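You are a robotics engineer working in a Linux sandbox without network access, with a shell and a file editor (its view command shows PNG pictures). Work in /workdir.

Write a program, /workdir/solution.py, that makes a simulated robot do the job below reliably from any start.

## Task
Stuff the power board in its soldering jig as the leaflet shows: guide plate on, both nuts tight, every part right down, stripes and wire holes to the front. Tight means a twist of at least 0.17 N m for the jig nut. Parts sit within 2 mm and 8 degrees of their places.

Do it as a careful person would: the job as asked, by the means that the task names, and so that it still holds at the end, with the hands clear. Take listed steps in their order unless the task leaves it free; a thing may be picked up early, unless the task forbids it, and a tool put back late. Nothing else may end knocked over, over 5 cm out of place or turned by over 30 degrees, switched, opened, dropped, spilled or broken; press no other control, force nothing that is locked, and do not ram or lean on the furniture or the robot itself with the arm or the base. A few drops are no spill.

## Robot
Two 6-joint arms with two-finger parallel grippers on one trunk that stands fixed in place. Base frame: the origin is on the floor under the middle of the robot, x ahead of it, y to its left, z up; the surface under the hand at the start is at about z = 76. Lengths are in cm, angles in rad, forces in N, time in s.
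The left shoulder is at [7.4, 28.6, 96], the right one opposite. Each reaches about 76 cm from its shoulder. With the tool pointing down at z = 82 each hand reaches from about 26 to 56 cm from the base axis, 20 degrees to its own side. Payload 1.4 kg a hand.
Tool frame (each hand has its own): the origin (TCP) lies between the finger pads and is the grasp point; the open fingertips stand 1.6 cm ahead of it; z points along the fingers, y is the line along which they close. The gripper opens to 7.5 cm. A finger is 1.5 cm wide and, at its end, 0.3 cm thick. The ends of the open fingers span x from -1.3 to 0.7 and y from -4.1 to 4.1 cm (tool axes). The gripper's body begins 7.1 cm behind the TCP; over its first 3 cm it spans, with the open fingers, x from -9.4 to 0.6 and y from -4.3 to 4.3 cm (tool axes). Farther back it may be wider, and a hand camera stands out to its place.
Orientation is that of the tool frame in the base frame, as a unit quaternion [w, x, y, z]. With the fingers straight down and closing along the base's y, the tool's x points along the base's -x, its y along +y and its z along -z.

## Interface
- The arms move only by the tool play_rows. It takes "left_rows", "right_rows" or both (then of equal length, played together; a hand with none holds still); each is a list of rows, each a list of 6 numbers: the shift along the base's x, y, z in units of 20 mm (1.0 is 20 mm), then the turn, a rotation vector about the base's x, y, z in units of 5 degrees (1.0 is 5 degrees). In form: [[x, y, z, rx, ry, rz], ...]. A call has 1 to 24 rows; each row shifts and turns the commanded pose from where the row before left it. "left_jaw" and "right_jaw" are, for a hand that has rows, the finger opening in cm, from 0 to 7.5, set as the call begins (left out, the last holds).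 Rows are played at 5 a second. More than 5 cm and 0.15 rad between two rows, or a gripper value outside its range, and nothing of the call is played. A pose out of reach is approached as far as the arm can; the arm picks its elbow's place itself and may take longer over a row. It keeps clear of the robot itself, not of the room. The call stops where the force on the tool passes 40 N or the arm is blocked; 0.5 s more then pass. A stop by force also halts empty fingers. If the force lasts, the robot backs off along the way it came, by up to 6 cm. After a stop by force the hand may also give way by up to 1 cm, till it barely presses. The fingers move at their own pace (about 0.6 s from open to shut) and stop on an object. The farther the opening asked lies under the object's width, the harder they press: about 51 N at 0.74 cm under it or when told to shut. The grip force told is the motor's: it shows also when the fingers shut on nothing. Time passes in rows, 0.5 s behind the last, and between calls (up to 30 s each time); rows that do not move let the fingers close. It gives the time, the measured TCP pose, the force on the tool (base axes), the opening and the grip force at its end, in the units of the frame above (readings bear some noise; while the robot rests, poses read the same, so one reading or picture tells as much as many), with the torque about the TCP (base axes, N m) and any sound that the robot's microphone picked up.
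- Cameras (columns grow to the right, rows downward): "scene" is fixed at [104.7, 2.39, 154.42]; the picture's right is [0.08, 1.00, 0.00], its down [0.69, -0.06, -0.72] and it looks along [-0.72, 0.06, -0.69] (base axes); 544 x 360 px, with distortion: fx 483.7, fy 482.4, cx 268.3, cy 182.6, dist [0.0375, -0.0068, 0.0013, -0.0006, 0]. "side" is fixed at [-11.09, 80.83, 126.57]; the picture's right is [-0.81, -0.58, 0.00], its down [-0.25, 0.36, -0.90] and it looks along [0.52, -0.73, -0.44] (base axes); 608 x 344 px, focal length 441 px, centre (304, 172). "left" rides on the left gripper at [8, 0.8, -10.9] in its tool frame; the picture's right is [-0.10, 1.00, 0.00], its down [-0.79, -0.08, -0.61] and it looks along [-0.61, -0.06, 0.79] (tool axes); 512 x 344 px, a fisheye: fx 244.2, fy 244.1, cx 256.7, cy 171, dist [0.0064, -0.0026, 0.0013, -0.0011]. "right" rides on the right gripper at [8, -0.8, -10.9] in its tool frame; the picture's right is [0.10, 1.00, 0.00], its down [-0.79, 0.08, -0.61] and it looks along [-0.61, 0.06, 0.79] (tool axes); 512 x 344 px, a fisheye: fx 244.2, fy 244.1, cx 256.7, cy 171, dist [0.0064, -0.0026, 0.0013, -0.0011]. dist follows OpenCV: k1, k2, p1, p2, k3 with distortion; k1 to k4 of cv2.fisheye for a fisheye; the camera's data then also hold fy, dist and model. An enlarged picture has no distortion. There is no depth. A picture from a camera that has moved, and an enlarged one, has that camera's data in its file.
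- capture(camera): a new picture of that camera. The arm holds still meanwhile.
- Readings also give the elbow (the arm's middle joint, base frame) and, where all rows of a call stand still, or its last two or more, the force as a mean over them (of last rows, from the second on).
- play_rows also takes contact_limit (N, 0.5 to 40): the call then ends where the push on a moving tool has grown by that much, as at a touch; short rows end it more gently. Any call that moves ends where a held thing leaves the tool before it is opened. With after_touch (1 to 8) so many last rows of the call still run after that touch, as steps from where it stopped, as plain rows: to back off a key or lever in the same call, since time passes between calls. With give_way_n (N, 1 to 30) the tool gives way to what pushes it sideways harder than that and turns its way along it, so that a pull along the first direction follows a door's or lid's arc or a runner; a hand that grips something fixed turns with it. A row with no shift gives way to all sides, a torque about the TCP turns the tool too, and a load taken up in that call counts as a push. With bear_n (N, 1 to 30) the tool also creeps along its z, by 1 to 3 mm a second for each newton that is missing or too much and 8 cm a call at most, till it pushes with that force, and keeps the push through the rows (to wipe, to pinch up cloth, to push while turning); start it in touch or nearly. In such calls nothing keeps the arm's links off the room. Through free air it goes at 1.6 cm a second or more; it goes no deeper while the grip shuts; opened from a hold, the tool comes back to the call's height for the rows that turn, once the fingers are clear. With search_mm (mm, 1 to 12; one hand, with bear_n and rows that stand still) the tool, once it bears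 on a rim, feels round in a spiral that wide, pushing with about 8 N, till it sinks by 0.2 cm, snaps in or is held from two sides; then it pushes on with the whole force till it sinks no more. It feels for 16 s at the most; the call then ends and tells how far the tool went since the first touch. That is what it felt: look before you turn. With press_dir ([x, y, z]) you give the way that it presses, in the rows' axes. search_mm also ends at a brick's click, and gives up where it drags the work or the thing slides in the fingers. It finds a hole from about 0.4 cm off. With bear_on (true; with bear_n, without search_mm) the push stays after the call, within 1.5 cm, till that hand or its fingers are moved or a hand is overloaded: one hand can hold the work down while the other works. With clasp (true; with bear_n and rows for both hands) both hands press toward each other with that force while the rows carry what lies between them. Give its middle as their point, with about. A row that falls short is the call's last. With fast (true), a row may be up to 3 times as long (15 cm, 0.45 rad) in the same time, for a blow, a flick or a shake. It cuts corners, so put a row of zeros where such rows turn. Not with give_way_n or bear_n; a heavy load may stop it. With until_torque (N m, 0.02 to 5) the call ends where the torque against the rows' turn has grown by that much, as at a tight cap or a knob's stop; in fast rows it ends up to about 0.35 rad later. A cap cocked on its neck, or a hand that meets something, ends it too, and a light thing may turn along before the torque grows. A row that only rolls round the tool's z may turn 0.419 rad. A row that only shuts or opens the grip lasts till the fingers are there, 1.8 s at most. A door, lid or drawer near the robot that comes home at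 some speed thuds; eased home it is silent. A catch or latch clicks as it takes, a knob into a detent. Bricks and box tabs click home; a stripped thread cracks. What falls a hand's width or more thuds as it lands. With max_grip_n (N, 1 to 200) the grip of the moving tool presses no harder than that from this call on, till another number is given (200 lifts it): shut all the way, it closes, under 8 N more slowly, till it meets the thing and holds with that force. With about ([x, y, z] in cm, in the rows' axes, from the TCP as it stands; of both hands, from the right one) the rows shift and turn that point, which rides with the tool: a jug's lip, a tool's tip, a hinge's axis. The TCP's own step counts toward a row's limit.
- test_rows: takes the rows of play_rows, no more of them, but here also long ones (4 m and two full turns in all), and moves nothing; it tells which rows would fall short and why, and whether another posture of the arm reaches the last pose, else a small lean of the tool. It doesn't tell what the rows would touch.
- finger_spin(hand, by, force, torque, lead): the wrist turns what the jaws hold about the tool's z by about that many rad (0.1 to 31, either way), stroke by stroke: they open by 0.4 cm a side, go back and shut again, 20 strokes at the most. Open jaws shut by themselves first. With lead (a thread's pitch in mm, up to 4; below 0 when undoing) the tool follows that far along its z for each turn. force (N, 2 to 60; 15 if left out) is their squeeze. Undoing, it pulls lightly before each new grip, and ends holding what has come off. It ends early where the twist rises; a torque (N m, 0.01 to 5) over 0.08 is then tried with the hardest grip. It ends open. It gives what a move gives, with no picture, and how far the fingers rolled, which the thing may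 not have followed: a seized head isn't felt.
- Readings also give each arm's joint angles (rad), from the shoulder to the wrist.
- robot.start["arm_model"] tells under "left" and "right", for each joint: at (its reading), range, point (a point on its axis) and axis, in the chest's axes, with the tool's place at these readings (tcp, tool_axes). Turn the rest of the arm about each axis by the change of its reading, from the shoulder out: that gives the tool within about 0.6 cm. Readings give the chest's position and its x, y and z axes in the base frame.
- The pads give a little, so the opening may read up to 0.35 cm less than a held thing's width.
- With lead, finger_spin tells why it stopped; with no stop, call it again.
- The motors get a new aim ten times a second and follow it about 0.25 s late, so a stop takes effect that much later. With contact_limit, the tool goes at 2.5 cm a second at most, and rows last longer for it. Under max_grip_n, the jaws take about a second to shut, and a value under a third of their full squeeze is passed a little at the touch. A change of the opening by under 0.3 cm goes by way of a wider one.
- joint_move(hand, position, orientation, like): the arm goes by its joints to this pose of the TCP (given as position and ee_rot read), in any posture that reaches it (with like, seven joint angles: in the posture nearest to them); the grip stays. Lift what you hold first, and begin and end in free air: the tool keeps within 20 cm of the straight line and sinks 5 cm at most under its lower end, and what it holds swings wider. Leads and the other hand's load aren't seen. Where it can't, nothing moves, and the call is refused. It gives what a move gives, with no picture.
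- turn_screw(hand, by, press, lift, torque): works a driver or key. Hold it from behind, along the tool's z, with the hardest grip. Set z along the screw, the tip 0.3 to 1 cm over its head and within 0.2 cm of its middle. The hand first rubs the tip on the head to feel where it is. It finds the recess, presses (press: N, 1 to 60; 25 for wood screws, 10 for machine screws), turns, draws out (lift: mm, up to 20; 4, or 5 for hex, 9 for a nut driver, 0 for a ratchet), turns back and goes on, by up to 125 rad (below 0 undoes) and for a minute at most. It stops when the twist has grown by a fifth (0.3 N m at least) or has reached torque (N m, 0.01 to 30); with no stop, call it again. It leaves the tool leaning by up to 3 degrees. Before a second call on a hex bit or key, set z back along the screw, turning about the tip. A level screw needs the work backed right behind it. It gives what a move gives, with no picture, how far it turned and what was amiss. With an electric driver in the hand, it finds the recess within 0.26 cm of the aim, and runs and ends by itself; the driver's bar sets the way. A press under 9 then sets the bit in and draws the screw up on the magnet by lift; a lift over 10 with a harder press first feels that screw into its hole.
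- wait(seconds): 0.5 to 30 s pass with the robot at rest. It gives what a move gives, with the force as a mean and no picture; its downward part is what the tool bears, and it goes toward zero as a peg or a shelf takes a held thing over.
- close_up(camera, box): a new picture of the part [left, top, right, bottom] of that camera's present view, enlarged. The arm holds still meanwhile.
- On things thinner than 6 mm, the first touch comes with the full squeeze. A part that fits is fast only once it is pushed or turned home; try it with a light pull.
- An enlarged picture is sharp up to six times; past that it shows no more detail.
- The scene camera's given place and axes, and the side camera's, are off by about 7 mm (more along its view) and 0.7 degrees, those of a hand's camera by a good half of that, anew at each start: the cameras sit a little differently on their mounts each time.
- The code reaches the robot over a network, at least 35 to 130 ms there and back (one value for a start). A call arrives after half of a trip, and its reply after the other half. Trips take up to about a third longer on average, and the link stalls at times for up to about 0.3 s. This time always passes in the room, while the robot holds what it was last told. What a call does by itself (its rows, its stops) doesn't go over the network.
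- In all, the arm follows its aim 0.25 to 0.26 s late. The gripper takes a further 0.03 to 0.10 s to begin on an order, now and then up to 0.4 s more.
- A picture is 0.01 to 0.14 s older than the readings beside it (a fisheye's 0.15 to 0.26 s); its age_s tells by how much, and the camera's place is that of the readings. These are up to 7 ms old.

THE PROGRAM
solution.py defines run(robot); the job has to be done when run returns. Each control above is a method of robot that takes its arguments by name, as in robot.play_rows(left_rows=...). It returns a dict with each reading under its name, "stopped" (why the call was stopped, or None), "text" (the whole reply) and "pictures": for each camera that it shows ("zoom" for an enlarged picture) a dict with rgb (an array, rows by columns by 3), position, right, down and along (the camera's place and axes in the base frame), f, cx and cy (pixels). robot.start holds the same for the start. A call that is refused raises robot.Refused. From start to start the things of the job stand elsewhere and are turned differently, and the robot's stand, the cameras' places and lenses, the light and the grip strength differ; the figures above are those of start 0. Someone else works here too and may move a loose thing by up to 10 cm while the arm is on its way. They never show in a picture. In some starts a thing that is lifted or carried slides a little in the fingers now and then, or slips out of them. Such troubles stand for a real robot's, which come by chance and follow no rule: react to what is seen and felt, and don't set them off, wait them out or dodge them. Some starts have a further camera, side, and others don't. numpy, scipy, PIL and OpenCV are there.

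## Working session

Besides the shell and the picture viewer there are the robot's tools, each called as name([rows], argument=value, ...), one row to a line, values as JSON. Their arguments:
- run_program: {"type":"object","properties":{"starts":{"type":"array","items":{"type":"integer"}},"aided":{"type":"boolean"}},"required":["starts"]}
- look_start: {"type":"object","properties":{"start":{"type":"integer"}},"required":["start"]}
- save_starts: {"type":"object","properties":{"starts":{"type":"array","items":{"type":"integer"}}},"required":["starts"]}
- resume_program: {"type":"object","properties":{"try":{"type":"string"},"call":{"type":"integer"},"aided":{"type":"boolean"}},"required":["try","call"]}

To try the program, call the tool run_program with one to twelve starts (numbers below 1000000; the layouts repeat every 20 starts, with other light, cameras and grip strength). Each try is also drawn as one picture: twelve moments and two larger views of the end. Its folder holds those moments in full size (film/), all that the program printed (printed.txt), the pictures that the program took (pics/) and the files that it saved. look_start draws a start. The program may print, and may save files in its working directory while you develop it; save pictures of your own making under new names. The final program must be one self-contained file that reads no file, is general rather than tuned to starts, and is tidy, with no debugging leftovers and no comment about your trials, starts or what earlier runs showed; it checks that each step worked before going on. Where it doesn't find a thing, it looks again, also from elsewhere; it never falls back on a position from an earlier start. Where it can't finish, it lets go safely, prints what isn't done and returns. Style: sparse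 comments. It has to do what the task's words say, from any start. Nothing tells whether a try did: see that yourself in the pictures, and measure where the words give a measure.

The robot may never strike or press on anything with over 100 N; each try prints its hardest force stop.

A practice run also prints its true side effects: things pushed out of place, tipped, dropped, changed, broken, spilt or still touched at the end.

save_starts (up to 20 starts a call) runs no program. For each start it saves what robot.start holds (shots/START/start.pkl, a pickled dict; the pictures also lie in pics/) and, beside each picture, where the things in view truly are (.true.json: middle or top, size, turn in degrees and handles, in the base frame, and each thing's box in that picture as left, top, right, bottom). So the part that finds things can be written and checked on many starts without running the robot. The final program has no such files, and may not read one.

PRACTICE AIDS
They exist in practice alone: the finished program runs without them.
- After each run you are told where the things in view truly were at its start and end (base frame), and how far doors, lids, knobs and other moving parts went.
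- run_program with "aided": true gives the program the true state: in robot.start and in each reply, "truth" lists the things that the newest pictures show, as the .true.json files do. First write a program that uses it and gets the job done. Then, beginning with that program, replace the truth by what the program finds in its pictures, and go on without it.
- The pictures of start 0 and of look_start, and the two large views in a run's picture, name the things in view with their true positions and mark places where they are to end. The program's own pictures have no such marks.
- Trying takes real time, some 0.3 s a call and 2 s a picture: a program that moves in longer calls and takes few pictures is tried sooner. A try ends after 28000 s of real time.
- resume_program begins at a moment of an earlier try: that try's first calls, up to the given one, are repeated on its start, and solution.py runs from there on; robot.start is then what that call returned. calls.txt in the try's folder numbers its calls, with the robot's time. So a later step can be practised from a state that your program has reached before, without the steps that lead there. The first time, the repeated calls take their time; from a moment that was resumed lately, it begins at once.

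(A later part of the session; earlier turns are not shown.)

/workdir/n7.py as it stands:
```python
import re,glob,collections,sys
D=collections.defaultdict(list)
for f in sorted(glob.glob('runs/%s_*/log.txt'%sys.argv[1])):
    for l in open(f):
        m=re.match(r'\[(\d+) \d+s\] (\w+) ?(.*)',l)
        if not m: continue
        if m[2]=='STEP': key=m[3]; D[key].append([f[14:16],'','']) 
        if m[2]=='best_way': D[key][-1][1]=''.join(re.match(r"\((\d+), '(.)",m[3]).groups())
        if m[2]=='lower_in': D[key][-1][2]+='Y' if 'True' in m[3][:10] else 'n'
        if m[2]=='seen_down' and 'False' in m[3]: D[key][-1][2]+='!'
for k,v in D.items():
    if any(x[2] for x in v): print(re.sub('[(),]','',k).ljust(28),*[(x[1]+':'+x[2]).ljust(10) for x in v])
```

run_program(starts=[46,47,48,49,50,51,52,53,54,55,56,57])

```text
start 46: the program ran to its end; ended at 1227 s after 843 calls; force stops 0; side effects: none; picture: runs/031_start46/film.png
truly, at the start (base frame, cm): bare power board middle [45.2, 30.5, 79.0], turned 0.0 degrees; guide plate middle [45.2, 45.5, 78.9], turned 0.0 degrees; transformer middle [52.4, -8.4, 78.8], turned -90.0 degrees; ring choke middle [52.4, -15.2, 78.9], turned -90.0 degrees; large capacitor middle [52.4, -21.6, 79.0], turned -90.0 degrees; large capacitor middle [52.4, -27.6, 79.0], turned -90.0 degrees; small capacitor middle [47.2, -21.6, 78.5], turned -90.0 degrees; small capacitor middle [47.2, -27.6, 78.5], turned -90.0 degrees; film capacitor middle [47.0, -8.4, 78.3], turned -90.0 degrees; film capacitor middle [47.0, -14.8, 78.3], turned -90.0 degrees; relay middle [42.2, -8.4, 78.3], turned -90.0 degrees; relay middle [42.2, -14.8, 78.3], turned -90.0 degrees; relay middle [42.2, -21.6, 78.3], turned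 -90.0 degrees; relay middle [42.2, -27.6, 78.3], turned -90.0 degrees; three-way terminal middle [37.6, -14.8, 78.3], turned -90.0 degrees; three-way terminal middle [37.6, -21.6, 78.3], turned -90.0 degrees
truly, at the end (base frame, cm): bare power board middle [46.4, 10.0, 80.2], turned -90.0 degrees; guide plate middle [46.3, 10.0, 80.6], turned -90.0 degrees; transformer middle [50.3, 17.2, 80.4], turned -90.0 degrees; ring choke middle [51.2, 12.0, 80.4], turned -90.0 degrees; large capacitor middle [50.8, 6.9, 80.6], turned -88.0 degrees; large capacitor middle [50.8, 2.5, 80.6], turned -90.0 degrees; small capacitor middle [47.3, 5.6, 80.1], turned -89.0 degrees; small capacitor middle [47.3, 2.2, 80.1], turned -89.0 degrees; film capacitor middle [47.0, 18.0, 79.9], turned -91.0 degrees; film capacitor middle [47.0, 14.2, 79.9], turned -89.0 degrees; relay middle [44.2, 18.0, 79.9], turned -90.0 degrees; relay middle [44.2, 14.4, 79.9], turned -90.0 degrees; relay middle [44.1, 5.6, 79.9], turned -89.0 degrees; relay middle [44.1, 2.0, 79.9], turned -90.0 degrees; three-way terminal middle [41.3, 12.4, 79.9], turned -90.0 degrees; three-way terminal middle [41.2, 7.6, 79.9], turned -90.0 degrees
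findi 18, board 19, guide 37, nut 229, nut 110, two-w 29, three 23, three 26, three 24, relay 26, relay 32, relay 35, relay 21, small 28, small 34, film  28, film  22, ring  23, trans 25, large 32, large 21
[843 1227s] END wall 4721

start 47: the program ran to its end; ended at 1115 s after 792 calls; force stops 0; side effects: none; picture: runs/031_start47/film.png
truly, at the start (base frame, cm): bare power board middle [45.2, 30.5, 79.0], turned 0.0 degrees; guide plate middle [45.2, 45.5, 78.9], turned 0.0 degrees; transformer middle [52.4, -8.4, 78.8], turned -90.0 degrees; ring choke middle [52.4, -15.2, 78.9], turned -90.0 degrees; large capacitor middle [52.4, -21.6, 79.0], turned -90.0 degrees; large capacitor middle [52.4, -27.6, 79.0], turned -90.0 degrees; small capacitor middle [47.2, -21.6, 78.5], turned -90.0 degrees; small capacitor middle [47.2, -27.6, 78.5], turned -90.0 degrees; film capacitor middle [47.0, -8.4, 78.3], turned -90.0 degrees; film capacitor middle [47.0, -14.8, 78.3], turned -90.0 degrees; relay middle [42.2, -8.4, 78.3], turned -90.0 degrees; relay middle [42.2, -14.8, 78.3], turned -90.0 degrees; relay middle [42.2, -21.6, 78.3], turned -90.0 degrees; relay middle [42.2, -27.6, 78.3], turned -90.0 degrees; three-way terminal middle [37.6, -14.8, 78.3], turned -90.0 degrees; three-way terminal middle [37.6, -21.6, 78.3], turned -90.0 degrees
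truly, at the end (base frame, cm): bare power board middle [46.4, 10.0, 80.2], turned -90.0 degrees; guide plate middle [46.4, 10.0, 80.6], turned -90.0 degrees; transformer middle [50.4, 17.3, 80.4], turned -90.0 degrees; ring choke middle [51.2, 12.1, 80.4], turned -90.0 degrees; large capacitor middle [50.9, 2.6, 80.6], turned -90.0 degrees; large capacitor middle [50.9, 7.0, 80.6], turned -88.0 degrees; small capacitor middle [47.3, 2.2, 80.1], turned -91.0 degrees; small capacitor middle [47.3, 5.6, 80.1], turned -90.0 degrees; film capacitor middle [47.0, 18.1, 79.9], turned -91.0 degrees; film capacitor middle [47.0, 14.3, 79.9], turned -90.0 degrees; relay middle [44.2, 18.1, 79.9], turned -90.0 degrees; relay middle [44.2, 14.5, 79.9], turned -90.0 degrees; relay middle [44.2, 5.6, 79.9], turned -90.0 degrees; relay middle [44.1, 2.0, 79.9], turned -90.0 degrees; three-way terminal middle [41.3, 12.5, 79.9], turned -90.0 degrees; three-way terminal middle [41.3, 7.6, 79.9], turned -89.0 degrees
findi 20, board 20, guide 35, nut 161, nut 86, two-w 30, three 41, three 25, three 22, relay 31, relay 22, relay 27, relay 30, small 57, small 31, film  26, film  24, ring  26, trans 23, large 25, large 29
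[792 1115s] END wall 4493

start 48: the program ran to its end; ended at 1112 s after 771 calls; force stops 0; side effects: none; picture: runs/031_start48/film.png
truly, at the start (base frame, cm): bare power board middle [45.2, 30.5, 79.0], turned 0.0 degrees; guide plate middle [45.2, 45.5, 78.9], turned 0.0 degrees; transformer middle [52.4, -8.4, 78.8], turned -90.0 degrees; ring choke middle [52.4, -15.2, 78.9], turned -90.0 degrees; large capacitor middle [52.4, -21.6, 79.0], turned -90.0 degrees; large capacitor middle [52.4, -27.6, 79.0], turned -90.0 degrees; small capacitor middle [47.2, -21.6, 78.5], turned -90.0 degrees; small capacitor middle [47.2, -27.6, 78.5], turned -90.0 degrees; film capacitor middle [47.0, -8.4, 78.3], turned -90.0 degrees; film capacitor middle [47.0, -14.8, 78.3], turned -90.0 degrees; relay middle [42.2, -8.4, 78.3], turned -90.0 degrees; relay middle [42.2, -14.8, 78.3], turned -90.0 degrees; relay middle [42.2, -21.6, 78.3], turned -90.0 degrees; relay middle [42.2, -27.6, 78.3], turned -90.0 degrees; three-way terminal middle [37.6, -14.8, 78.3], turned -90.0 degrees; three-way terminal middle [37.6, -21.6, 78.3], turned -90.0 degrees
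truly, at the end (base frame, cm): bare power board middle [46.4, 10.0, 80.2], turned -90.0 degrees; guide plate middle [46.4, 10.0, 80.6], turned -90.0 degrees; transformer middle [50.4, 17.2, 80.4], turned -91.0 degrees; ring choke middle [51.2, 12.0, 80.4], turned -91.0 degrees; large capacitor middle [50.8, 7.0, 80.6], turned -89.0 degrees; large capacitor middle [50.8, 2.6, 80.6], turned -90.0 degrees; small capacitor middle [47.3, 5.6, 80.1], turned -89.0 degrees; small capacitor middle [47.3, 2.2, 80.1], turned -89.0 degrees; film capacitor middle [47.0, 18.0, 79.9], turned -90.0 degrees; film capacitor middle [47.0, 14.2, 79.9], turned -91.0 degrees; relay middle [44.2, 18.1, 79.9], turned -90.0 degrees; relay middle [44.2, 14.5, 79.9], turned -90.0 degrees; relay middle [44.1, 5.6, 79.9], turned -90.0 degrees; relay middle [44.1, 2.0, 79.9], turned -90.0 degrees; three-way terminal middle [41.3, 12.5, 79.9], turned -91.0 degrees; three-way terminal middle [41.2, 7.7, 79.9], turned -90.0 degrees
Trying again: the hand didn't get round the transformer
findi 20, board 20, guide 36, nut 168, nut 97, two-w 30, three 24, three 24, three 27, relay 23, relay 24, relay 26, relay 25, small 29, small 29, film  27, film  23, ring  24, trans 43, large 30, large 21
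[771 1112s] END wall 4466

start 49: the program ran to its end; ended at 1154 s after 779 calls; force stops 0; side effects: none; picture: runs/031_start49/film.png
truly, at the start (base frame, cm): bare power board middle [45.2, 30.5, 79.0], turned 0.0 degrees; guide plate middle [45.2, 45.5, 78.9], turned 0.0 degrees; transformer middle [52.4, -8.4, 78.8], turned -90.0 degrees; ring choke middle [52.4, -15.2, 78.9], turned -90.0 degrees; large capacitor middle [52.4, -21.6, 79.0], turned -90.0 degrees; large capacitor middle [52.4, -27.6, 79.0], turned -90.0 degrees; small capacitor middle [47.2, -21.6, 78.5], turned -90.0 degrees; small capacitor middle [47.2, -27.6, 78.5], turned -90.0 degrees; film capacitor middle [47.0, -8.4, 78.3], turned -90.0 degrees; film capacitor middle [47.0, -14.8, 78.3], turned -90.0 degrees; relay middle [42.2, -8.4, 78.3], turned -90.0 degrees; relay middle [42.2, -14.8, 78.3], turned -90.0 degrees; relay middle [42.2, -21.6, 78.3], turned -90.0 degrees; relay middle [42.2, -27.6, 78.3], turned -90.0 degrees; three-way terminal middle [37.6, -14.8, 78.3], turned -90.0 degrees; three-way terminal middle [37.6, -21.6, 78.3], turned -90.0 degrees
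truly, at the end (base frame, cm): bare power board middle [46.4, 10.0, 80.2], turned -90.0 degrees; guide plate middle [46.3, 10.0, 80.6], turned -90.0 degrees; transformer middle [50.3, 17.3, 80.4], turned -90.0 degrees; ring choke middle [51.2, 12.1, 80.4], turned -90.0 degrees; large capacitor middle [50.8, 7.0, 80.6], turned -90.0 degrees; large capacitor middle [50.8, 2.6, 80.6], turned -90.0 degrees; small capacitor middle [47.3, 5.6, 80.1], turned -89.0 degrees; small capacitor middle [47.3, 2.3, 80.1], turned -88.0 degrees; film capacitor middle [46.9, 18.0, 79.9], turned -90.0 degrees; film capacitor middle [46.9, 14.3, 79.9], turned -90.0 degrees; relay middle [44.1, 18.1, 79.9], turned -90.0 degrees; relay middle [44.1, 14.5, 79.9], turned -90.0 degrees; relay middle [44.1, 5.6, 79.9], turned -90.0 degrees; relay middle [44.1, 2.0, 79.9], turned -90.0 degrees; three-way terminal middle [41.2, 12.4, 79.9], turned -89.0 degrees; three-way terminal middle [41.2, 7.6, 79.9], turned -90.0 degrees
findi 18, board 19, guide 29, nut 199, nut 100, two-w 32, three 28, three 23, three 26, relay 23, relay 25, relay 24, relay 24, small 23, small 29, film  25, film  25, ring  23, trans 32, large 29, large 22
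[779 1154s] END wall 4865

start 50: the program ran to its end; ended at 1182 s after 798 calls; force stops 0; side effects: none; picture: runs/031_start50/film.png
truly, at the start (base frame, cm): bare power board middle [45.2, 30.5, 79.0], turned 0.0 degrees; guide plate middle [45.2, 45.5, 78.9], turned 0.0 degrees; transformer middle [52.4, -8.4, 78.8], turned -90.0 degrees; ring choke middle [52.4, -15.2, 78.9], turned -90.0 degrees; large capacitor middle [52.4, -21.6, 79.0], turned -90.0 degrees; large capacitor middle [52.4, -27.6, 79.0], turned -90.0 degrees; small capacitor middle [47.2, -21.6, 78.5], turned -90.0 degrees; small capacitor middle [47.2, -27.6, 78.5], turned -90.0 degrees; film capacitor middle [47.0, -8.4, 78.3], turned -90.0 degrees; film capacitor middle [47.0, -14.8, 78.3], turned -90.0 degrees; relay middle [42.2, -8.4, 78.3], turned -90.0 degrees; relay middle [42.2, -14.8, 78.3], turned -90.0 degrees; relay middle [42.2, -21.6, 78.3], turned -90.0 degrees; relay middle [42.2, -27.6, 78.3], turned -90.0 degrees; three-way terminal middle [37.6, -14.8, 78.3], turned -90.0 degrees; three-way terminal middle [37.6, -21.6, 78.3], turned -90.0 degrees
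truly, at the end (base frame, cm): bare power board middle [46.3, 10.0, 80.2], turned -90.0 degrees; guide plate middle [46.3, 10.0, 80.6], turned -90.0 degrees; transformer middle [50.3, 17.2, 80.4], turned -90.0 degrees; ring choke middle [51.1, 12.0, 80.4], turned -90.0 degrees; large capacitor middle [50.8, 2.5, 80.6], turned -89.0 degrees; large capacitor middle [50.8, 6.9, 80.6], turned -90.0 degrees; small capacitor middle [47.3, 2.1, 80.1], turned -89.0 degrees; small capacitor middle [47.3, 5.5, 80.1], turned -90.0 degrees; film capacitor middle [46.9, 18.0, 79.9], turned -90.0 degrees; film capacitor middle [46.9, 14.2, 79.9], turned -91.0 degrees; relay middle [44.1, 18.0, 79.9], turned -90.0 degrees; relay middle [44.1, 14.4, 79.9], turned -90.0 degrees; relay middle [44.1, 2.0, 79.9], turned -90.0 degrees; relay middle [44.1, 5.6, 79.9], turned -90.0 degrees; three-way terminal middle [41.2, 12.4, 79.9], turned -90.0 degrees; three-way terminal middle [41.2, 2.8, 79.9], turned -90.0 degrees
findi 20, board 20, guide 29, nut 156, nut 137, two-w 29, three 26, three 25, three 23, relay 27, relay 24, relay 39, relay 28, small 26, small 34, film  23, film  23, ring  24, trans 27, large 26, large 31
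[798 1182s] END wall 4816

start 51: the program ran to its end; ended at 1224 s after 815 calls; force stops 0; side effects: none; picture: runs/031_start51/film.png
truly, at the start (base frame, cm): bare power board middle [45.2, 30.5, 79.0], turned 0.0 degrees; guide plate middle [45.2, 45.5, 78.9], turned 0.0 degrees; transformer middle [52.4, -8.4, 78.8], turned -90.0 degrees; ring choke middle [52.4, -15.2, 78.9], turned -90.0 degrees; large capacitor middle [52.4, -21.6, 79.0], turned -90.0 degrees; large capacitor middle [52.4, -27.6, 79.0], turned -90.0 degrees; small capacitor middle [47.2, -21.6, 78.5], turned -90.0 degrees; small capacitor middle [47.2, -27.6, 78.5], turned -90.0 degrees; film capacitor middle [47.0, -8.4, 78.3], turned -90.0 degrees; film capacitor middle [47.0, -14.8, 78.3], turned -90.0 degrees; relay middle [42.2, -8.4, 78.3], turned -90.0 degrees; relay middle [42.2, -14.8, 78.3], turned -90.0 degrees; relay middle [42.2, -21.6, 78.3], turned -90.0 degrees; relay middle [42.2, -27.6, 78.3], turned -90.0 degrees; three-way terminal middle [37.6, -14.8, 78.3], turned -90.0 degrees; three-way terminal middle [37.6, -21.6, 78.3], turned -90.0 degrees
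truly, at the end (base frame, cm): bare power board middle [46.4, 10.0, 80.2], turned -90.0 degrees; guide plate middle [46.3, 10.0, 80.6], turned -90.0 degrees; transformer middle [50.3, 17.3, 80.4], turned -90.0 degrees; ring choke middle [51.2, 12.0, 80.4], turned -90.0 degrees; large capacitor middle [50.8, 7.0, 80.6], turned -85.0 degrees; large capacitor middle [50.8, 2.6, 80.6], turned -90.0 degrees; small capacitor middle [47.3, 2.2, 80.1], turned -89.0 degrees; small capacitor middle [47.3, 5.6, 80.1], turned -89.0 degrees; film capacitor middle [47.0, 18.1, 79.9], turned -90.0 degrees; film capacitor middle [47.0, 14.3, 79.9], turned -91.0 degrees; relay middle [44.1, 18.1, 79.9], turned -90.0 degrees; relay middle [44.2, 14.4, 79.9], turned -92.0 degrees; relay middle [44.1, 5.6, 79.9], turned -90.0 degrees; relay middle [44.1, 2.0, 79.9], turned -90.0 degrees; three-way terminal middle [41.2, 12.5, 79.9], turned -90.0 degrees; three-way terminal middle [41.2, 7.7, 79.9], turned -90.0 degrees
findi 18, board 21, guide 35, nut 178, nut 114, two-w 30, three 25, three 24, three 27, relay 25, relay 24, relay 35, relay 25, small 36, small 31, film  29, film  29, ring  23, trans 25, large 34, large 26
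[815 1224s] END wall 4910

start 52: the program ran to its end; ended at 1151 s after 778 calls; force stops 0; side effects: none; picture: runs/031_start52/film.png
truly, at the start (base frame, cm): bare power board middle [45.2, 30.5, 79.0], turned 0.0 degrees; guide plate middle [45.2, 45.5, 78.9], turned 0.0 degrees; transformer middle [52.4, -8.4, 78.8], turned -90.0 degrees; ring choke middle [52.4, -15.2, 78.9], turned -90.0 degrees; large capacitor middle [52.4, -21.6, 79.0], turned -90.0 degrees; large capacitor middle [52.4, -27.6, 79.0], turned -90.0 degrees; small capacitor middle [47.2, -21.6, 78.5], turned -90.0 degrees; small capacitor middle [47.2, -27.6, 78.5], turned -90.0 degrees; film capacitor middle [47.0, -8.4, 78.3], turned -90.0 degrees; film capacitor middle [47.0, -14.8, 78.3], turned -90.0 degrees; relay middle [42.2, -8.4, 78.3], turned -90.0 degrees; relay middle [42.2, -14.8, 78.3], turned -90.0 degrees; relay middle [42.2, -21.6, 78.3], turned -90.0 degrees; relay middle [42.2, -27.6, 78.3], turned -90.0 degrees; three-way terminal middle [37.6, -14.8, 78.3], turned -90.0 degrees; three-way terminal middle [37.6, -21.6, 78.3], turned -90.0 degrees
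truly, at the end (base frame, cm): bare power board middle [46.4, 10.0, 80.2], turned -90.0 degrees; guide plate middle [46.3, 10.0, 80.6], turned -90.0 degrees; transformer middle [50.3, 17.3, 80.4], turned -90.0 degrees; ring choke middle [51.2, 12.1, 80.4], turned -90.0 degrees; large capacitor middle [50.8, 7.0, 80.6], turned -89.0 degrees; large capacitor middle [50.8, 2.6, 80.6], turned -90.0 degrees; small capacitor middle [47.3, 5.6, 80.1], turned -88.0 degrees; small capacitor middle [47.3, 2.2, 80.1], turned -90.0 degrees; film capacitor middle [46.9, 18.1, 79.9], turned -91.0 degrees; film capacitor middle [47.0, 14.3, 79.9], turned -89.0 degrees; relay middle [44.2, 18.1, 79.9], turned -90.0 degrees; relay middle [44.1, 14.5, 79.9], turned -90.0 degrees; relay middle [44.1, 5.6, 79.9], turned -90.0 degrees; relay middle [44.1, 2.0, 79.9], turned -90.0 degrees; three-way terminal middle [41.2, 12.5, 79.9], turned -90.0 degrees; three-way terminal middle [41.2, 7.6, 79.9], turned -90.0 degrees
findi 18, board 19, guide 32, nut 163, nut 77, two-w 30, three 36, three 23, three 23, relay 25, relay 49, relay 27, relay 28, small 30, small 33, film  27, film  38, ring  24, trans 32, large 22, large 21
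[778 1151s] END wall 4790

start 53: the program ran to its end; ended at 1176 s after 815 calls; force stops 0; side effects: none; picture: runs/031_start53/film.png
truly, at the start (base frame, cm): bare power board middle [45.2, 30.5, 79.0], turned 0.0 degrees; guide plate middle [45.2, 45.5, 78.9], turned 0.0 degrees; transformer middle [52.4, -8.4, 78.8], turned -90.0 degrees; ring choke middle [52.4, -15.2, 78.9], turned -90.0 degrees; large capacitor middle [52.4, -21.6, 79.0], turned -90.0 degrees; large capacitor middle [52.4, -27.6, 79.0], turned -90.0 degrees; small capacitor middle [47.2, -21.6, 78.5], turned -90.0 degrees; small capacitor middle [47.2, -27.6, 78.5], turned -90.0 degrees; film capacitor middle [47.0, -8.4, 78.3], turned -90.0 degrees; film capacitor middle [47.0, -14.8, 78.3], turned -90.0 degrees; relay middle [42.2, -8.4, 78.3], turned -90.0 degrees; relay middle [42.2, -14.8, 78.3], turned -90.0 degrees; relay middle [42.2, -21.6, 78.3], turned -90.0 degrees; relay middle [42.2, -27.6, 78.3], turned -90.0 degrees; three-way terminal middle [37.6, -14.8, 78.3], turned -90.0 degrees; three-way terminal middle [37.6, -21.6, 78.3], turned -90.0 degrees
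truly, at the end (base frame, cm): bare power board middle [46.4, 10.0, 80.2], turned -90.0 degrees; guide plate middle [46.3, 10.0, 80.6], turned -90.0 degrees; transformer middle [50.3, 17.3, 80.4], turned -90.0 degrees; ring choke middle [51.2, 12.0, 80.4], turned -90.0 degrees; large capacitor middle [50.8, 7.0, 80.6], turned -89.0 degrees; large capacitor middle [50.8, 2.6, 80.6], turned -90.0 degrees; small capacitor middle [47.3, 5.6, 80.1], turned -89.0 degrees; small capacitor middle [47.3, 2.2, 80.1], turned -89.0 degrees; film capacitor middle [47.0, 18.1, 79.9], turned -90.0 degrees; film capacitor middle [47.0, 14.2, 79.9], turned -90.0 degrees; relay middle [44.1, 18.1, 79.9], turned -90.0 degrees; relay middle [44.2, 14.5, 79.9], turned -90.0 degrees; relay middle [44.1, 5.6, 79.9], turned -90.0 degrees; relay middle [44.1, 2.0, 79.9], turned -90.0 degrees; three-way terminal middle [41.2, 12.5, 79.9], turned -90.0 degrees; three-way terminal middle [41.2, 7.6, 79.9], turned -90.0 degrees
findi 20, board 22, guide 44, nut 202, nut 89, two-w 30, three 33, three 24, three 22, relay 25, relay 23, relay 23, relay 24, small 35, small 30, film  22, film  44, ring  22, trans 25, large 32, large 23
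[815 1176s] END wall 4829

start 54: the program ran to its end; ended at 1131 s after 779 calls; force stops 0; side effects: none; picture: runs/031_start54/film.png
truly, at the start (base frame, cm): bare power board middle [45.2, 30.5, 79.0], turned 0.0 degrees; guide plate middle [45.2, 45.5, 78.9], turned 0.0 degrees; transformer middle [52.4, -8.4, 78.8], turned -90.0 degrees; ring choke middle [52.4, -15.2, 78.9], turned -90.0 degrees; large capacitor middle [52.4, -21.6, 79.0], turned -90.0 degrees; large capacitor middle [52.4, -27.6, 79.0], turned -90.0 degrees; small capacitor middle [47.2, -21.6, 78.5], turned -90.0 degrees; small capacitor middle [47.2, -27.6, 78.5], turned -90.0 degrees; film capacitor middle [47.0, -8.4, 78.3], turned -90.0 degrees; film capacitor middle [47.0, -14.8, 78.3], turned -90.0 degrees; relay middle [42.2, -8.4, 78.3], turned -90.0 degrees; relay middle [42.2, -14.8, 78.3], turned -90.0 degrees; relay middle [42.2, -21.6, 78.3], turned -90.0 degrees; relay middle [42.2, -27.6, 78.3], turned -90.0 degrees; three-way terminal middle [37.6, -14.8, 78.3], turned -90.0 degrees; three-way terminal middle [37.6, -21.6, 78.3], turned -90.0 degrees
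truly, at the end (base frame, cm): bare power board middle [46.4, 10.0, 80.2], turned -90.0 degrees; guide plate middle [46.4, 10.0, 80.6], turned -90.0 degrees; transformer middle [50.4, 17.3, 80.4], turned -90.0 degrees; ring choke middle [51.3, 12.1, 80.4], turned -90.0 degrees; large capacitor middle [50.9, 2.6, 80.6], turned -89.0 degrees; large capacitor middle [50.9, 7.0, 80.6], turned -90.0 degrees; small capacitor middle [47.4, 2.2, 80.1], turned -89.0 degrees; small capacitor middle [47.4, 5.6, 80.1], turned -89.0 degrees; film capacitor middle [47.0, 18.1, 79.9], turned -90.0 degrees; film capacitor middle [47.0, 14.3, 79.9], turned -90.0 degrees; relay middle [44.2, 18.1, 79.9], turned -90.0 degrees; relay middle [44.3, 14.5, 79.9], turned -90.0 degrees; relay middle [44.2, 2.1, 79.9], turned -90.0 degrees; relay middle [44.2, 5.7, 79.9], turned -89.0 degrees; three-way terminal middle [41.3, 12.5, 79.9], turned -90.0 degrees; three-way terminal middle [41.3, 2.9, 79.9], turned -90.0 degrees
findi 18, board 22, guide 36, nut 169, nut 100, two-w 34, three 26, three 23, three 24, relay 26, relay 26, relay 26, relay 26, small 32, small 25, film  33, film  28, ring  24, trans 25, large 28, large 27
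[779 1130s] END wall 4751

start 55: the program ran to its end; ended at 1202 s after 799 calls; force stops 0; side effects: none; picture: runs/031_start55/film.png
truly, at the start (base frame, cm): bare power board middle [45.2, 30.5, 79.0], turned 0.0 degrees; guide plate middle [45.2, 45.5, 78.9], turned 0.0 degrees; transformer middle [52.4, -8.4, 78.8], turned -90.0 degrees; ring choke middle [52.4, -15.2, 78.9], turned -90.0 degrees; large capacitor middle [52.4, -21.6, 79.0], turned -90.0 degrees; large capacitor middle [52.4, -27.6, 79.0], turned -90.0 degrees; small capacitor middle [47.2, -21.6, 78.5], turned -90.0 degrees; small capacitor middle [47.2, -27.6, 78.5], turned -90.0 degrees; film capacitor middle [47.0, -8.4, 78.3], turned -90.0 degrees; film capacitor middle [47.0, -14.8, 78.3], turned -90.0 degrees; relay middle [42.2, -8.4, 78.3], turned -90.0 degrees; relay middle [42.2, -14.8, 78.3], turned -90.0 degrees; relay middle [42.2, -21.6, 78.3], turned -90.0 degrees; relay middle [42.2, -27.6, 78.3], turned -90.0 degrees; three-way terminal middle [37.6, -14.8, 78.3], turned -90.0 degrees; three-way terminal middle [37.6, -21.6, 78.3], turned -90.0 degrees
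truly, at the end (base frame, cm): bare power board middle [46.4, 10.0, 80.2], turned -90.0 degrees; guide plate middle [46.4, 9.9, 80.6], turned -90.0 degrees; transformer middle [50.4, 17.2, 80.4], turned -90.0 degrees; ring choke middle [51.2, 11.9, 80.4], turned -90.0 degrees; large capacitor middle [50.9, 6.9, 80.6], turned -87.0 degrees; large capacitor middle [50.8, 2.5, 80.6], turned -90.0 degrees; small capacitor middle [47.3, 2.1, 80.1], turned -89.0 degrees; small capacitor middle [47.3, 5.5, 80.1], turned -90.0 degrees; film capacitor middle [47.0, 18.0, 79.9], turned -91.0 degrees; film capacitor middle [47.0, 14.2, 79.9], turned -91.0 degrees; relay middle [44.2, 18.0, 79.9], turned -90.0 degrees; relay middle [44.2, 14.4, 79.9], turned -91.0 degrees; relay middle [44.1, 5.5, 79.9], turned -90.0 degrees; relay middle [44.1, 1.9, 79.9], turned -90.0 degrees; three-way terminal middle [41.3, 12.4, 79.9], turned -90.0 degrees; three-way terminal middle [41.3, 7.5, 79.9], turned -90.0 degrees
Trying again: the hand didn't get round the film capacitor
findi 18, board 23, guide 33, nut 179, nut 86, two-w 30, three 26, three 23, three 21, relay 24, relay 25, relay 49, relay 25, small 27, small 31, film  41, film  26, ring  24, trans 23, large 35, large 29
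[799 1202s] END wall 4526

start 56: the program ran to its end; ended at 1202 s after 785 calls; force stops 0; side effects: none; picture: runs/031_start56/film.png
truly, at the start (base frame, cm): bare power board middle [45.2, 30.5, 79.0], turned 0.0 degrees; guide plate middle [45.2, 45.5, 78.9], turned 0.0 degrees; transformer middle [52.4, -8.4, 78.8], turned -90.0 degrees; ring choke middle [52.4, -15.2, 78.9], turned -90.0 degrees; large capacitor middle [52.4, -21.6, 79.0], turned -90.0 degrees; large capacitor middle [52.4, -27.6, 79.0], turned -90.0 degrees; small capacitor middle [47.2, -21.6, 78.5], turned -90.0 degrees; small capacitor middle [47.2, -27.6, 78.5], turned -90.0 degrees; film capacitor middle [47.0, -8.4, 78.3], turned -90.0 degrees; film capacitor middle [47.0, -14.8, 78.3], turned -90.0 degrees; relay middle [42.2, -8.4, 78.3], turned -90.0 degrees; relay middle [42.2, -14.8, 78.3], turned -90.0 degrees; relay middle [42.2, -21.6, 78.3], turned -90.0 degrees; relay middle [42.2, -27.6, 78.3], turned -90.0 degrees; three-way terminal middle [37.6, -14.8, 78.3], turned -90.0 degrees; three-way terminal middle [37.6, -21.6, 78.3], turned -90.0 degrees
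truly, at the end (base frame, cm): bare power board middle [46.4, 10.0, 80.2], turned -90.0 degrees; guide plate middle [46.3, 10.0, 80.6], turned -90.0 degrees; transformer middle [50.3, 17.2, 80.4], turned -90.0 degrees; ring choke middle [51.1, 12.0, 80.4], turned -90.0 degrees; large capacitor middle [50.8, 2.6, 80.6], turned -89.0 degrees; large capacitor middle [50.8, 7.0, 80.6], turned -90.0 degrees; small capacitor middle [47.3, 2.2, 80.1], turned -89.0 degrees; small capacitor middle [47.3, 5.6, 80.1], turned -88.0 degrees; film capacitor middle [46.9, 18.0, 79.9], turned -90.0 degrees; film capacitor middle [46.9, 14.2, 79.9], turned -91.0 degrees; relay middle [44.1, 18.0, 79.9], turned -89.0 degrees; relay middle [44.1, 14.4, 79.9], turned -91.0 degrees; relay middle [44.1, 5.6, 79.9], turned -90.0 degrees; relay middle [44.1, 2.0, 79.9], turned -90.0 degrees; three-way terminal middle [41.2, 12.4, 79.9], turned -90.0 degrees; three-way terminal middle [41.2, 7.6, 79.9], turned -90.0 degrees
findi 18, board 26, guide 49, nut 152, nut 83, two-w 29, three 26, three 26, three 23, relay 24, relay 26, relay 28, relay 28, small 36, small 27, film  27, film  61, ring  27, trans 24, large 22, large 22
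[785 1202s] END wall 4957

start 57: the program ran to its end; ended at 1154 s after 795 calls; force stops 0; side effects: none; picture: runs/031_start57/film.png
truly, at the start (base frame, cm): bare power board middle [45.2, 30.5, 79.0], turned 0.0 degrees; guide plate middle [45.2, 45.5, 78.9], turned 0.0 degrees; transformer middle [52.4, -8.4, 78.8], turned -90.0 degrees; ring choke middle [52.4, -15.2, 78.9], turned -90.0 degrees; large capacitor middle [52.4, -21.6, 79.0], turned -90.0 degrees; large capacitor middle [52.4, -27.6, 79.0], turned -90.0 degrees; small capacitor middle [47.2, -21.6, 78.5], turned -90.0 degrees; small capacitor middle [47.2, -27.6, 78.5], turned -90.0 degrees; film capacitor middle [47.0, -8.4, 78.3], turned -90.0 degrees; film capacitor middle [47.0, -14.8, 78.3], turned -90.0 degrees; relay middle [42.2, -8.4, 78.3], turned -90.0 degrees; relay middle [42.2, -14.8, 78.3], turned -90.0 degrees; relay middle [42.2, -21.6, 78.3], turned -90.0 degrees; relay middle [42.2, -27.6, 78.3], turned -90.0 degrees; three-way terminal middle [37.6, -14.8, 78.3], turned -90.0 degrees; three-way terminal middle [37.6, -21.6, 78.3], turned -90.0 degrees
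truly, at the end (base frame, cm): bare power board middle [46.4, 10.0, 80.2], turned -90.0 degrees; guide plate middle [46.4, 10.1, 80.6], turned -90.0 degrees; transformer middle [50.4, 17.3, 80.4], turned -90.0 degrees; ring choke middle [51.2, 12.0, 80.4], turned -91.0 degrees; large capacitor middle [50.8, 7.0, 80.6], turned -89.0 degrees; large capacitor middle [50.8, 2.6, 80.6], turned -90.0 degrees; small capacitor middle [47.3, 5.6, 80.1], turned -91.0 degrees; small capacitor middle [47.3, 2.2, 80.1], turned -89.0 degrees; film capacitor middle [47.0, 18.1, 79.9], turned -90.0 degrees; film capacitor middle [47.0, 14.3, 79.9], turned -90.0 degrees; relay middle [44.2, 18.1, 79.9], turned -90.0 degrees; relay middle [44.2, 14.5, 79.9], turned -90.0 degrees; relay middle [44.1, 5.6, 79.9], turned -90.0 degrees; relay middle [44.1, 2.0, 79.9], turned -90.0 degrees; three-way terminal middle [41.3, 12.5, 79.9], turned -91.0 degrees; three-way terminal middle [41.2, 2.8, 79.9], turned -90.0 degrees
findi 20, board 20, guide 34, nut 197, nut 100, two-w 32, three 25, three 23, three 26, relay 32, relay 23, relay 33, relay 30, small 28, small 22, film  31, film  23, ring  25, trans 27, large 22, large 21
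[795 1154s] END wall 4618
```

```bash
cd /workdir && ls && wc -l src/*.py && cat build.py && python n7.py 031 | head -80
```

```text
B009.pkl
D009.pkl
J009.pkl
R009.pkl
T_board.pkl
T_boardB.pkl
T_jig.pkl
T_plate.pkl
T_plateB.pkl
a1.py
a10.py
a11.py
a12.py
a13.py
a14.py
a15.py
a16.py
a17.py
a2.py
a3.py
a4.py
a5.py
a6.py
a7.py
a8.py
a9.py
an1.py
an2.py
an3.py
an4.py
b1.py
b2.py
b3.py
b4.py
b5.py
b6.py
build.py
c1.py
c2.py
c3.py
c4.py
c5.py
c6.py
c7.py
c8.py
cl.py
corr.pkl
crop.py
crop2.py
d1.py
d2.py
d3.py
d4.py
dev.py
e1.py
e10.py
e11.py
e12.py
e2.py
e3.py
e4.py
e5.py
e6.py
e7.py
e8.py
e9.py
err3.pkl
f1.py
f2.py
f3.py
f4.py
f5.py
f6.py
fing.pkl
g1.py
g2.py
h1.py
h2.py
h3.py
harness.py
ins.py
jigviews.pkl
k1.py
k10.py
k11.py
k12.py
k13.py
k14.py
k15.py
k16.py
k2.py
k3.py
k4.py
k5.py
k6.py
k7.py
k8.py
k9.py
kin.py
m1.py
m2.py
m3.py
m4.py
m5.py
m6.py
mock.py
mont.py
mv.py
n1.pkl
n1.py
n2.py
n3.py
n4.pkl
n4.py
n5.pkl
n5.py
n6.py
n7.py
n8.py
n9.py
ov.py
p1.py
p10.py
p11.py
p12.py
p13.py
p2.py
p3.pkl
p3.py
p4.py
p5.py
p6.py
p7.pkl
p7.py
p8.py
p9.py
pics
plot.py
r1.py
raw.py
reach.py
reach2.py
reg.pkl
runs
s1.py
s2.py
shots
slack.pkl
solution.py
src
src_v1
src_v2
src_v3
src_v4
src_v5
src_v6
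src_v7
src_v8
src_v9
start0
tr.py
v
vis0.py
x1.py
x2.py
x3.py
x4.py
x5.py
x6.py
  145 src/a_geom.py
  379 src/a_look.py
  126 src/b_view.py
  364 src/c_arm.py
  603 src/d_job.py
 1617 total
import sys,glob
src=''.join(open(f).read() for f in sorted(glob.glob('/workdir/src/*.py')))
if len(sys.argv)>1:
    src+=open('/workdir/harness.py').read()+'\n'+open(sys.argv[1]).read()
compile(src,'s','exec'); open('/workdir/solution.py','w').write(src)
two-way terminal -7.2 -5.1   12l:Y      12l:Y      12l:Y      12l:Y      12l:Y      12l:Y      12l:Y      12l:Y      12l:Y      12l:Y      12l:Y      12l:Y     
three-way terminal -2.4 -5.1 33l:Y      27l:nY     30l:Y      27l:Y      27l:Y      30l:Y      30l:nY     30l:Y      27r:Y      30l:Y      30l:Y      30l:Y     
three-way terminal 2.4 -5.1  18r:Y      15r:Y      18r:Y      15r:Y      15r:Y      15r:Y      15r:Y      15r:Y      12r:Y      18r:Y      15r:Y      18r:Y     
three-way terminal 7.2 -5.1  12r:Y      12r:Y      12r:Y      12r:Y      12r:Y      12r:Y      12r:Y      12r:Y      12r:Y      12r:Y      12r:Y      12r:Y     
relay -8.0 -2.2              24l:Y      18l:Y      18l:Y      18l:Y      18l:Y      18l:Y      18l:Y      21l:Y      21l:Y      21l:Y      18l:Y      18l:Y     
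relay -4.4 -2.2              42l:Y      36l:Y      36l:Y      36l:Y      36l:Y      39l:Y      39l:nY     39l:Y      42l:Y      39l:Y      39l:Y      39l:Y     
relay 4.4 -2.2               18r:nY     18r:Y      18r:Y      18r:Y      18r:Y      18r:Y      15r:Y      15r:Y      15r:Y      18r:nY     15r:Y      21r:Y     
relay 8.0 -2.2               12r:Y      12r:Y      12r:Y      12r:Y      12r:Y      12r:Y      12r:Y      12r:Y      12r:Y      12r:Y      12r:Y      12r:Y     
small capacitor 4.4 1.0      27r:Y      24r:nY     24r:Y      24r:Y      24r:Y      24r:Y      24r:Y      21r:Y      21r:Y      27r:Y      24r:Y      27r:Y     
small capacitor 7.8 1.0      18r:Y      18r:Y      18r:Y      18r:Y      18r:Y      18r:Y      18r:Y      15r:Y      15r:Y      18r:Y      15r:Y      21r:Y     
film capacitor -8.0 0.6      33l:Y      27l:Y      30l:Y      27l:Y      27l:Y      30l:Y      30l:Y      30l:Y      33l:Y      30l:Y      30l:Y      30l:Y     
film capacitor -4.2 0.6      51l:Y      45l:Y      45l:Y      45l:Y      45l:Y      45l:Y      48l:nY     48l:nnY    48l:Y      48l:Y      48l:nnY    48l:Y     
ring choke -2.0 4.8          48r:Y      48r:Y      48r:Y      48r:Y      48r:Y      48r:Y      48r:Y      45r:Y      45r:Y      48r:Y      45r:Y      51r:Y     
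transformer -7.2 4.0         45l:Y      39l:Y      39l:Y      39l:Y      39l:Y      39l:Y      42l:Y      42l:Y      42l:Y      42l:Y      39l:Y      42l:Y     
large capacitor 3.0 4.5      36r:Y      36r:Y      36r:Y      36r:Y      36r:Y      36r:Y      33r:Y      33r:Y      33r:Y      36r:Y      33r:Y      39r:Y     
large capacitor 7.4 4.5      27r:Y      27r:Y      27r:Y      27r:Y      27r:Y      27r:Y      27r:Y      24r:Y      24r:Y      27r:Y      27r:Y      30r:Y     
```

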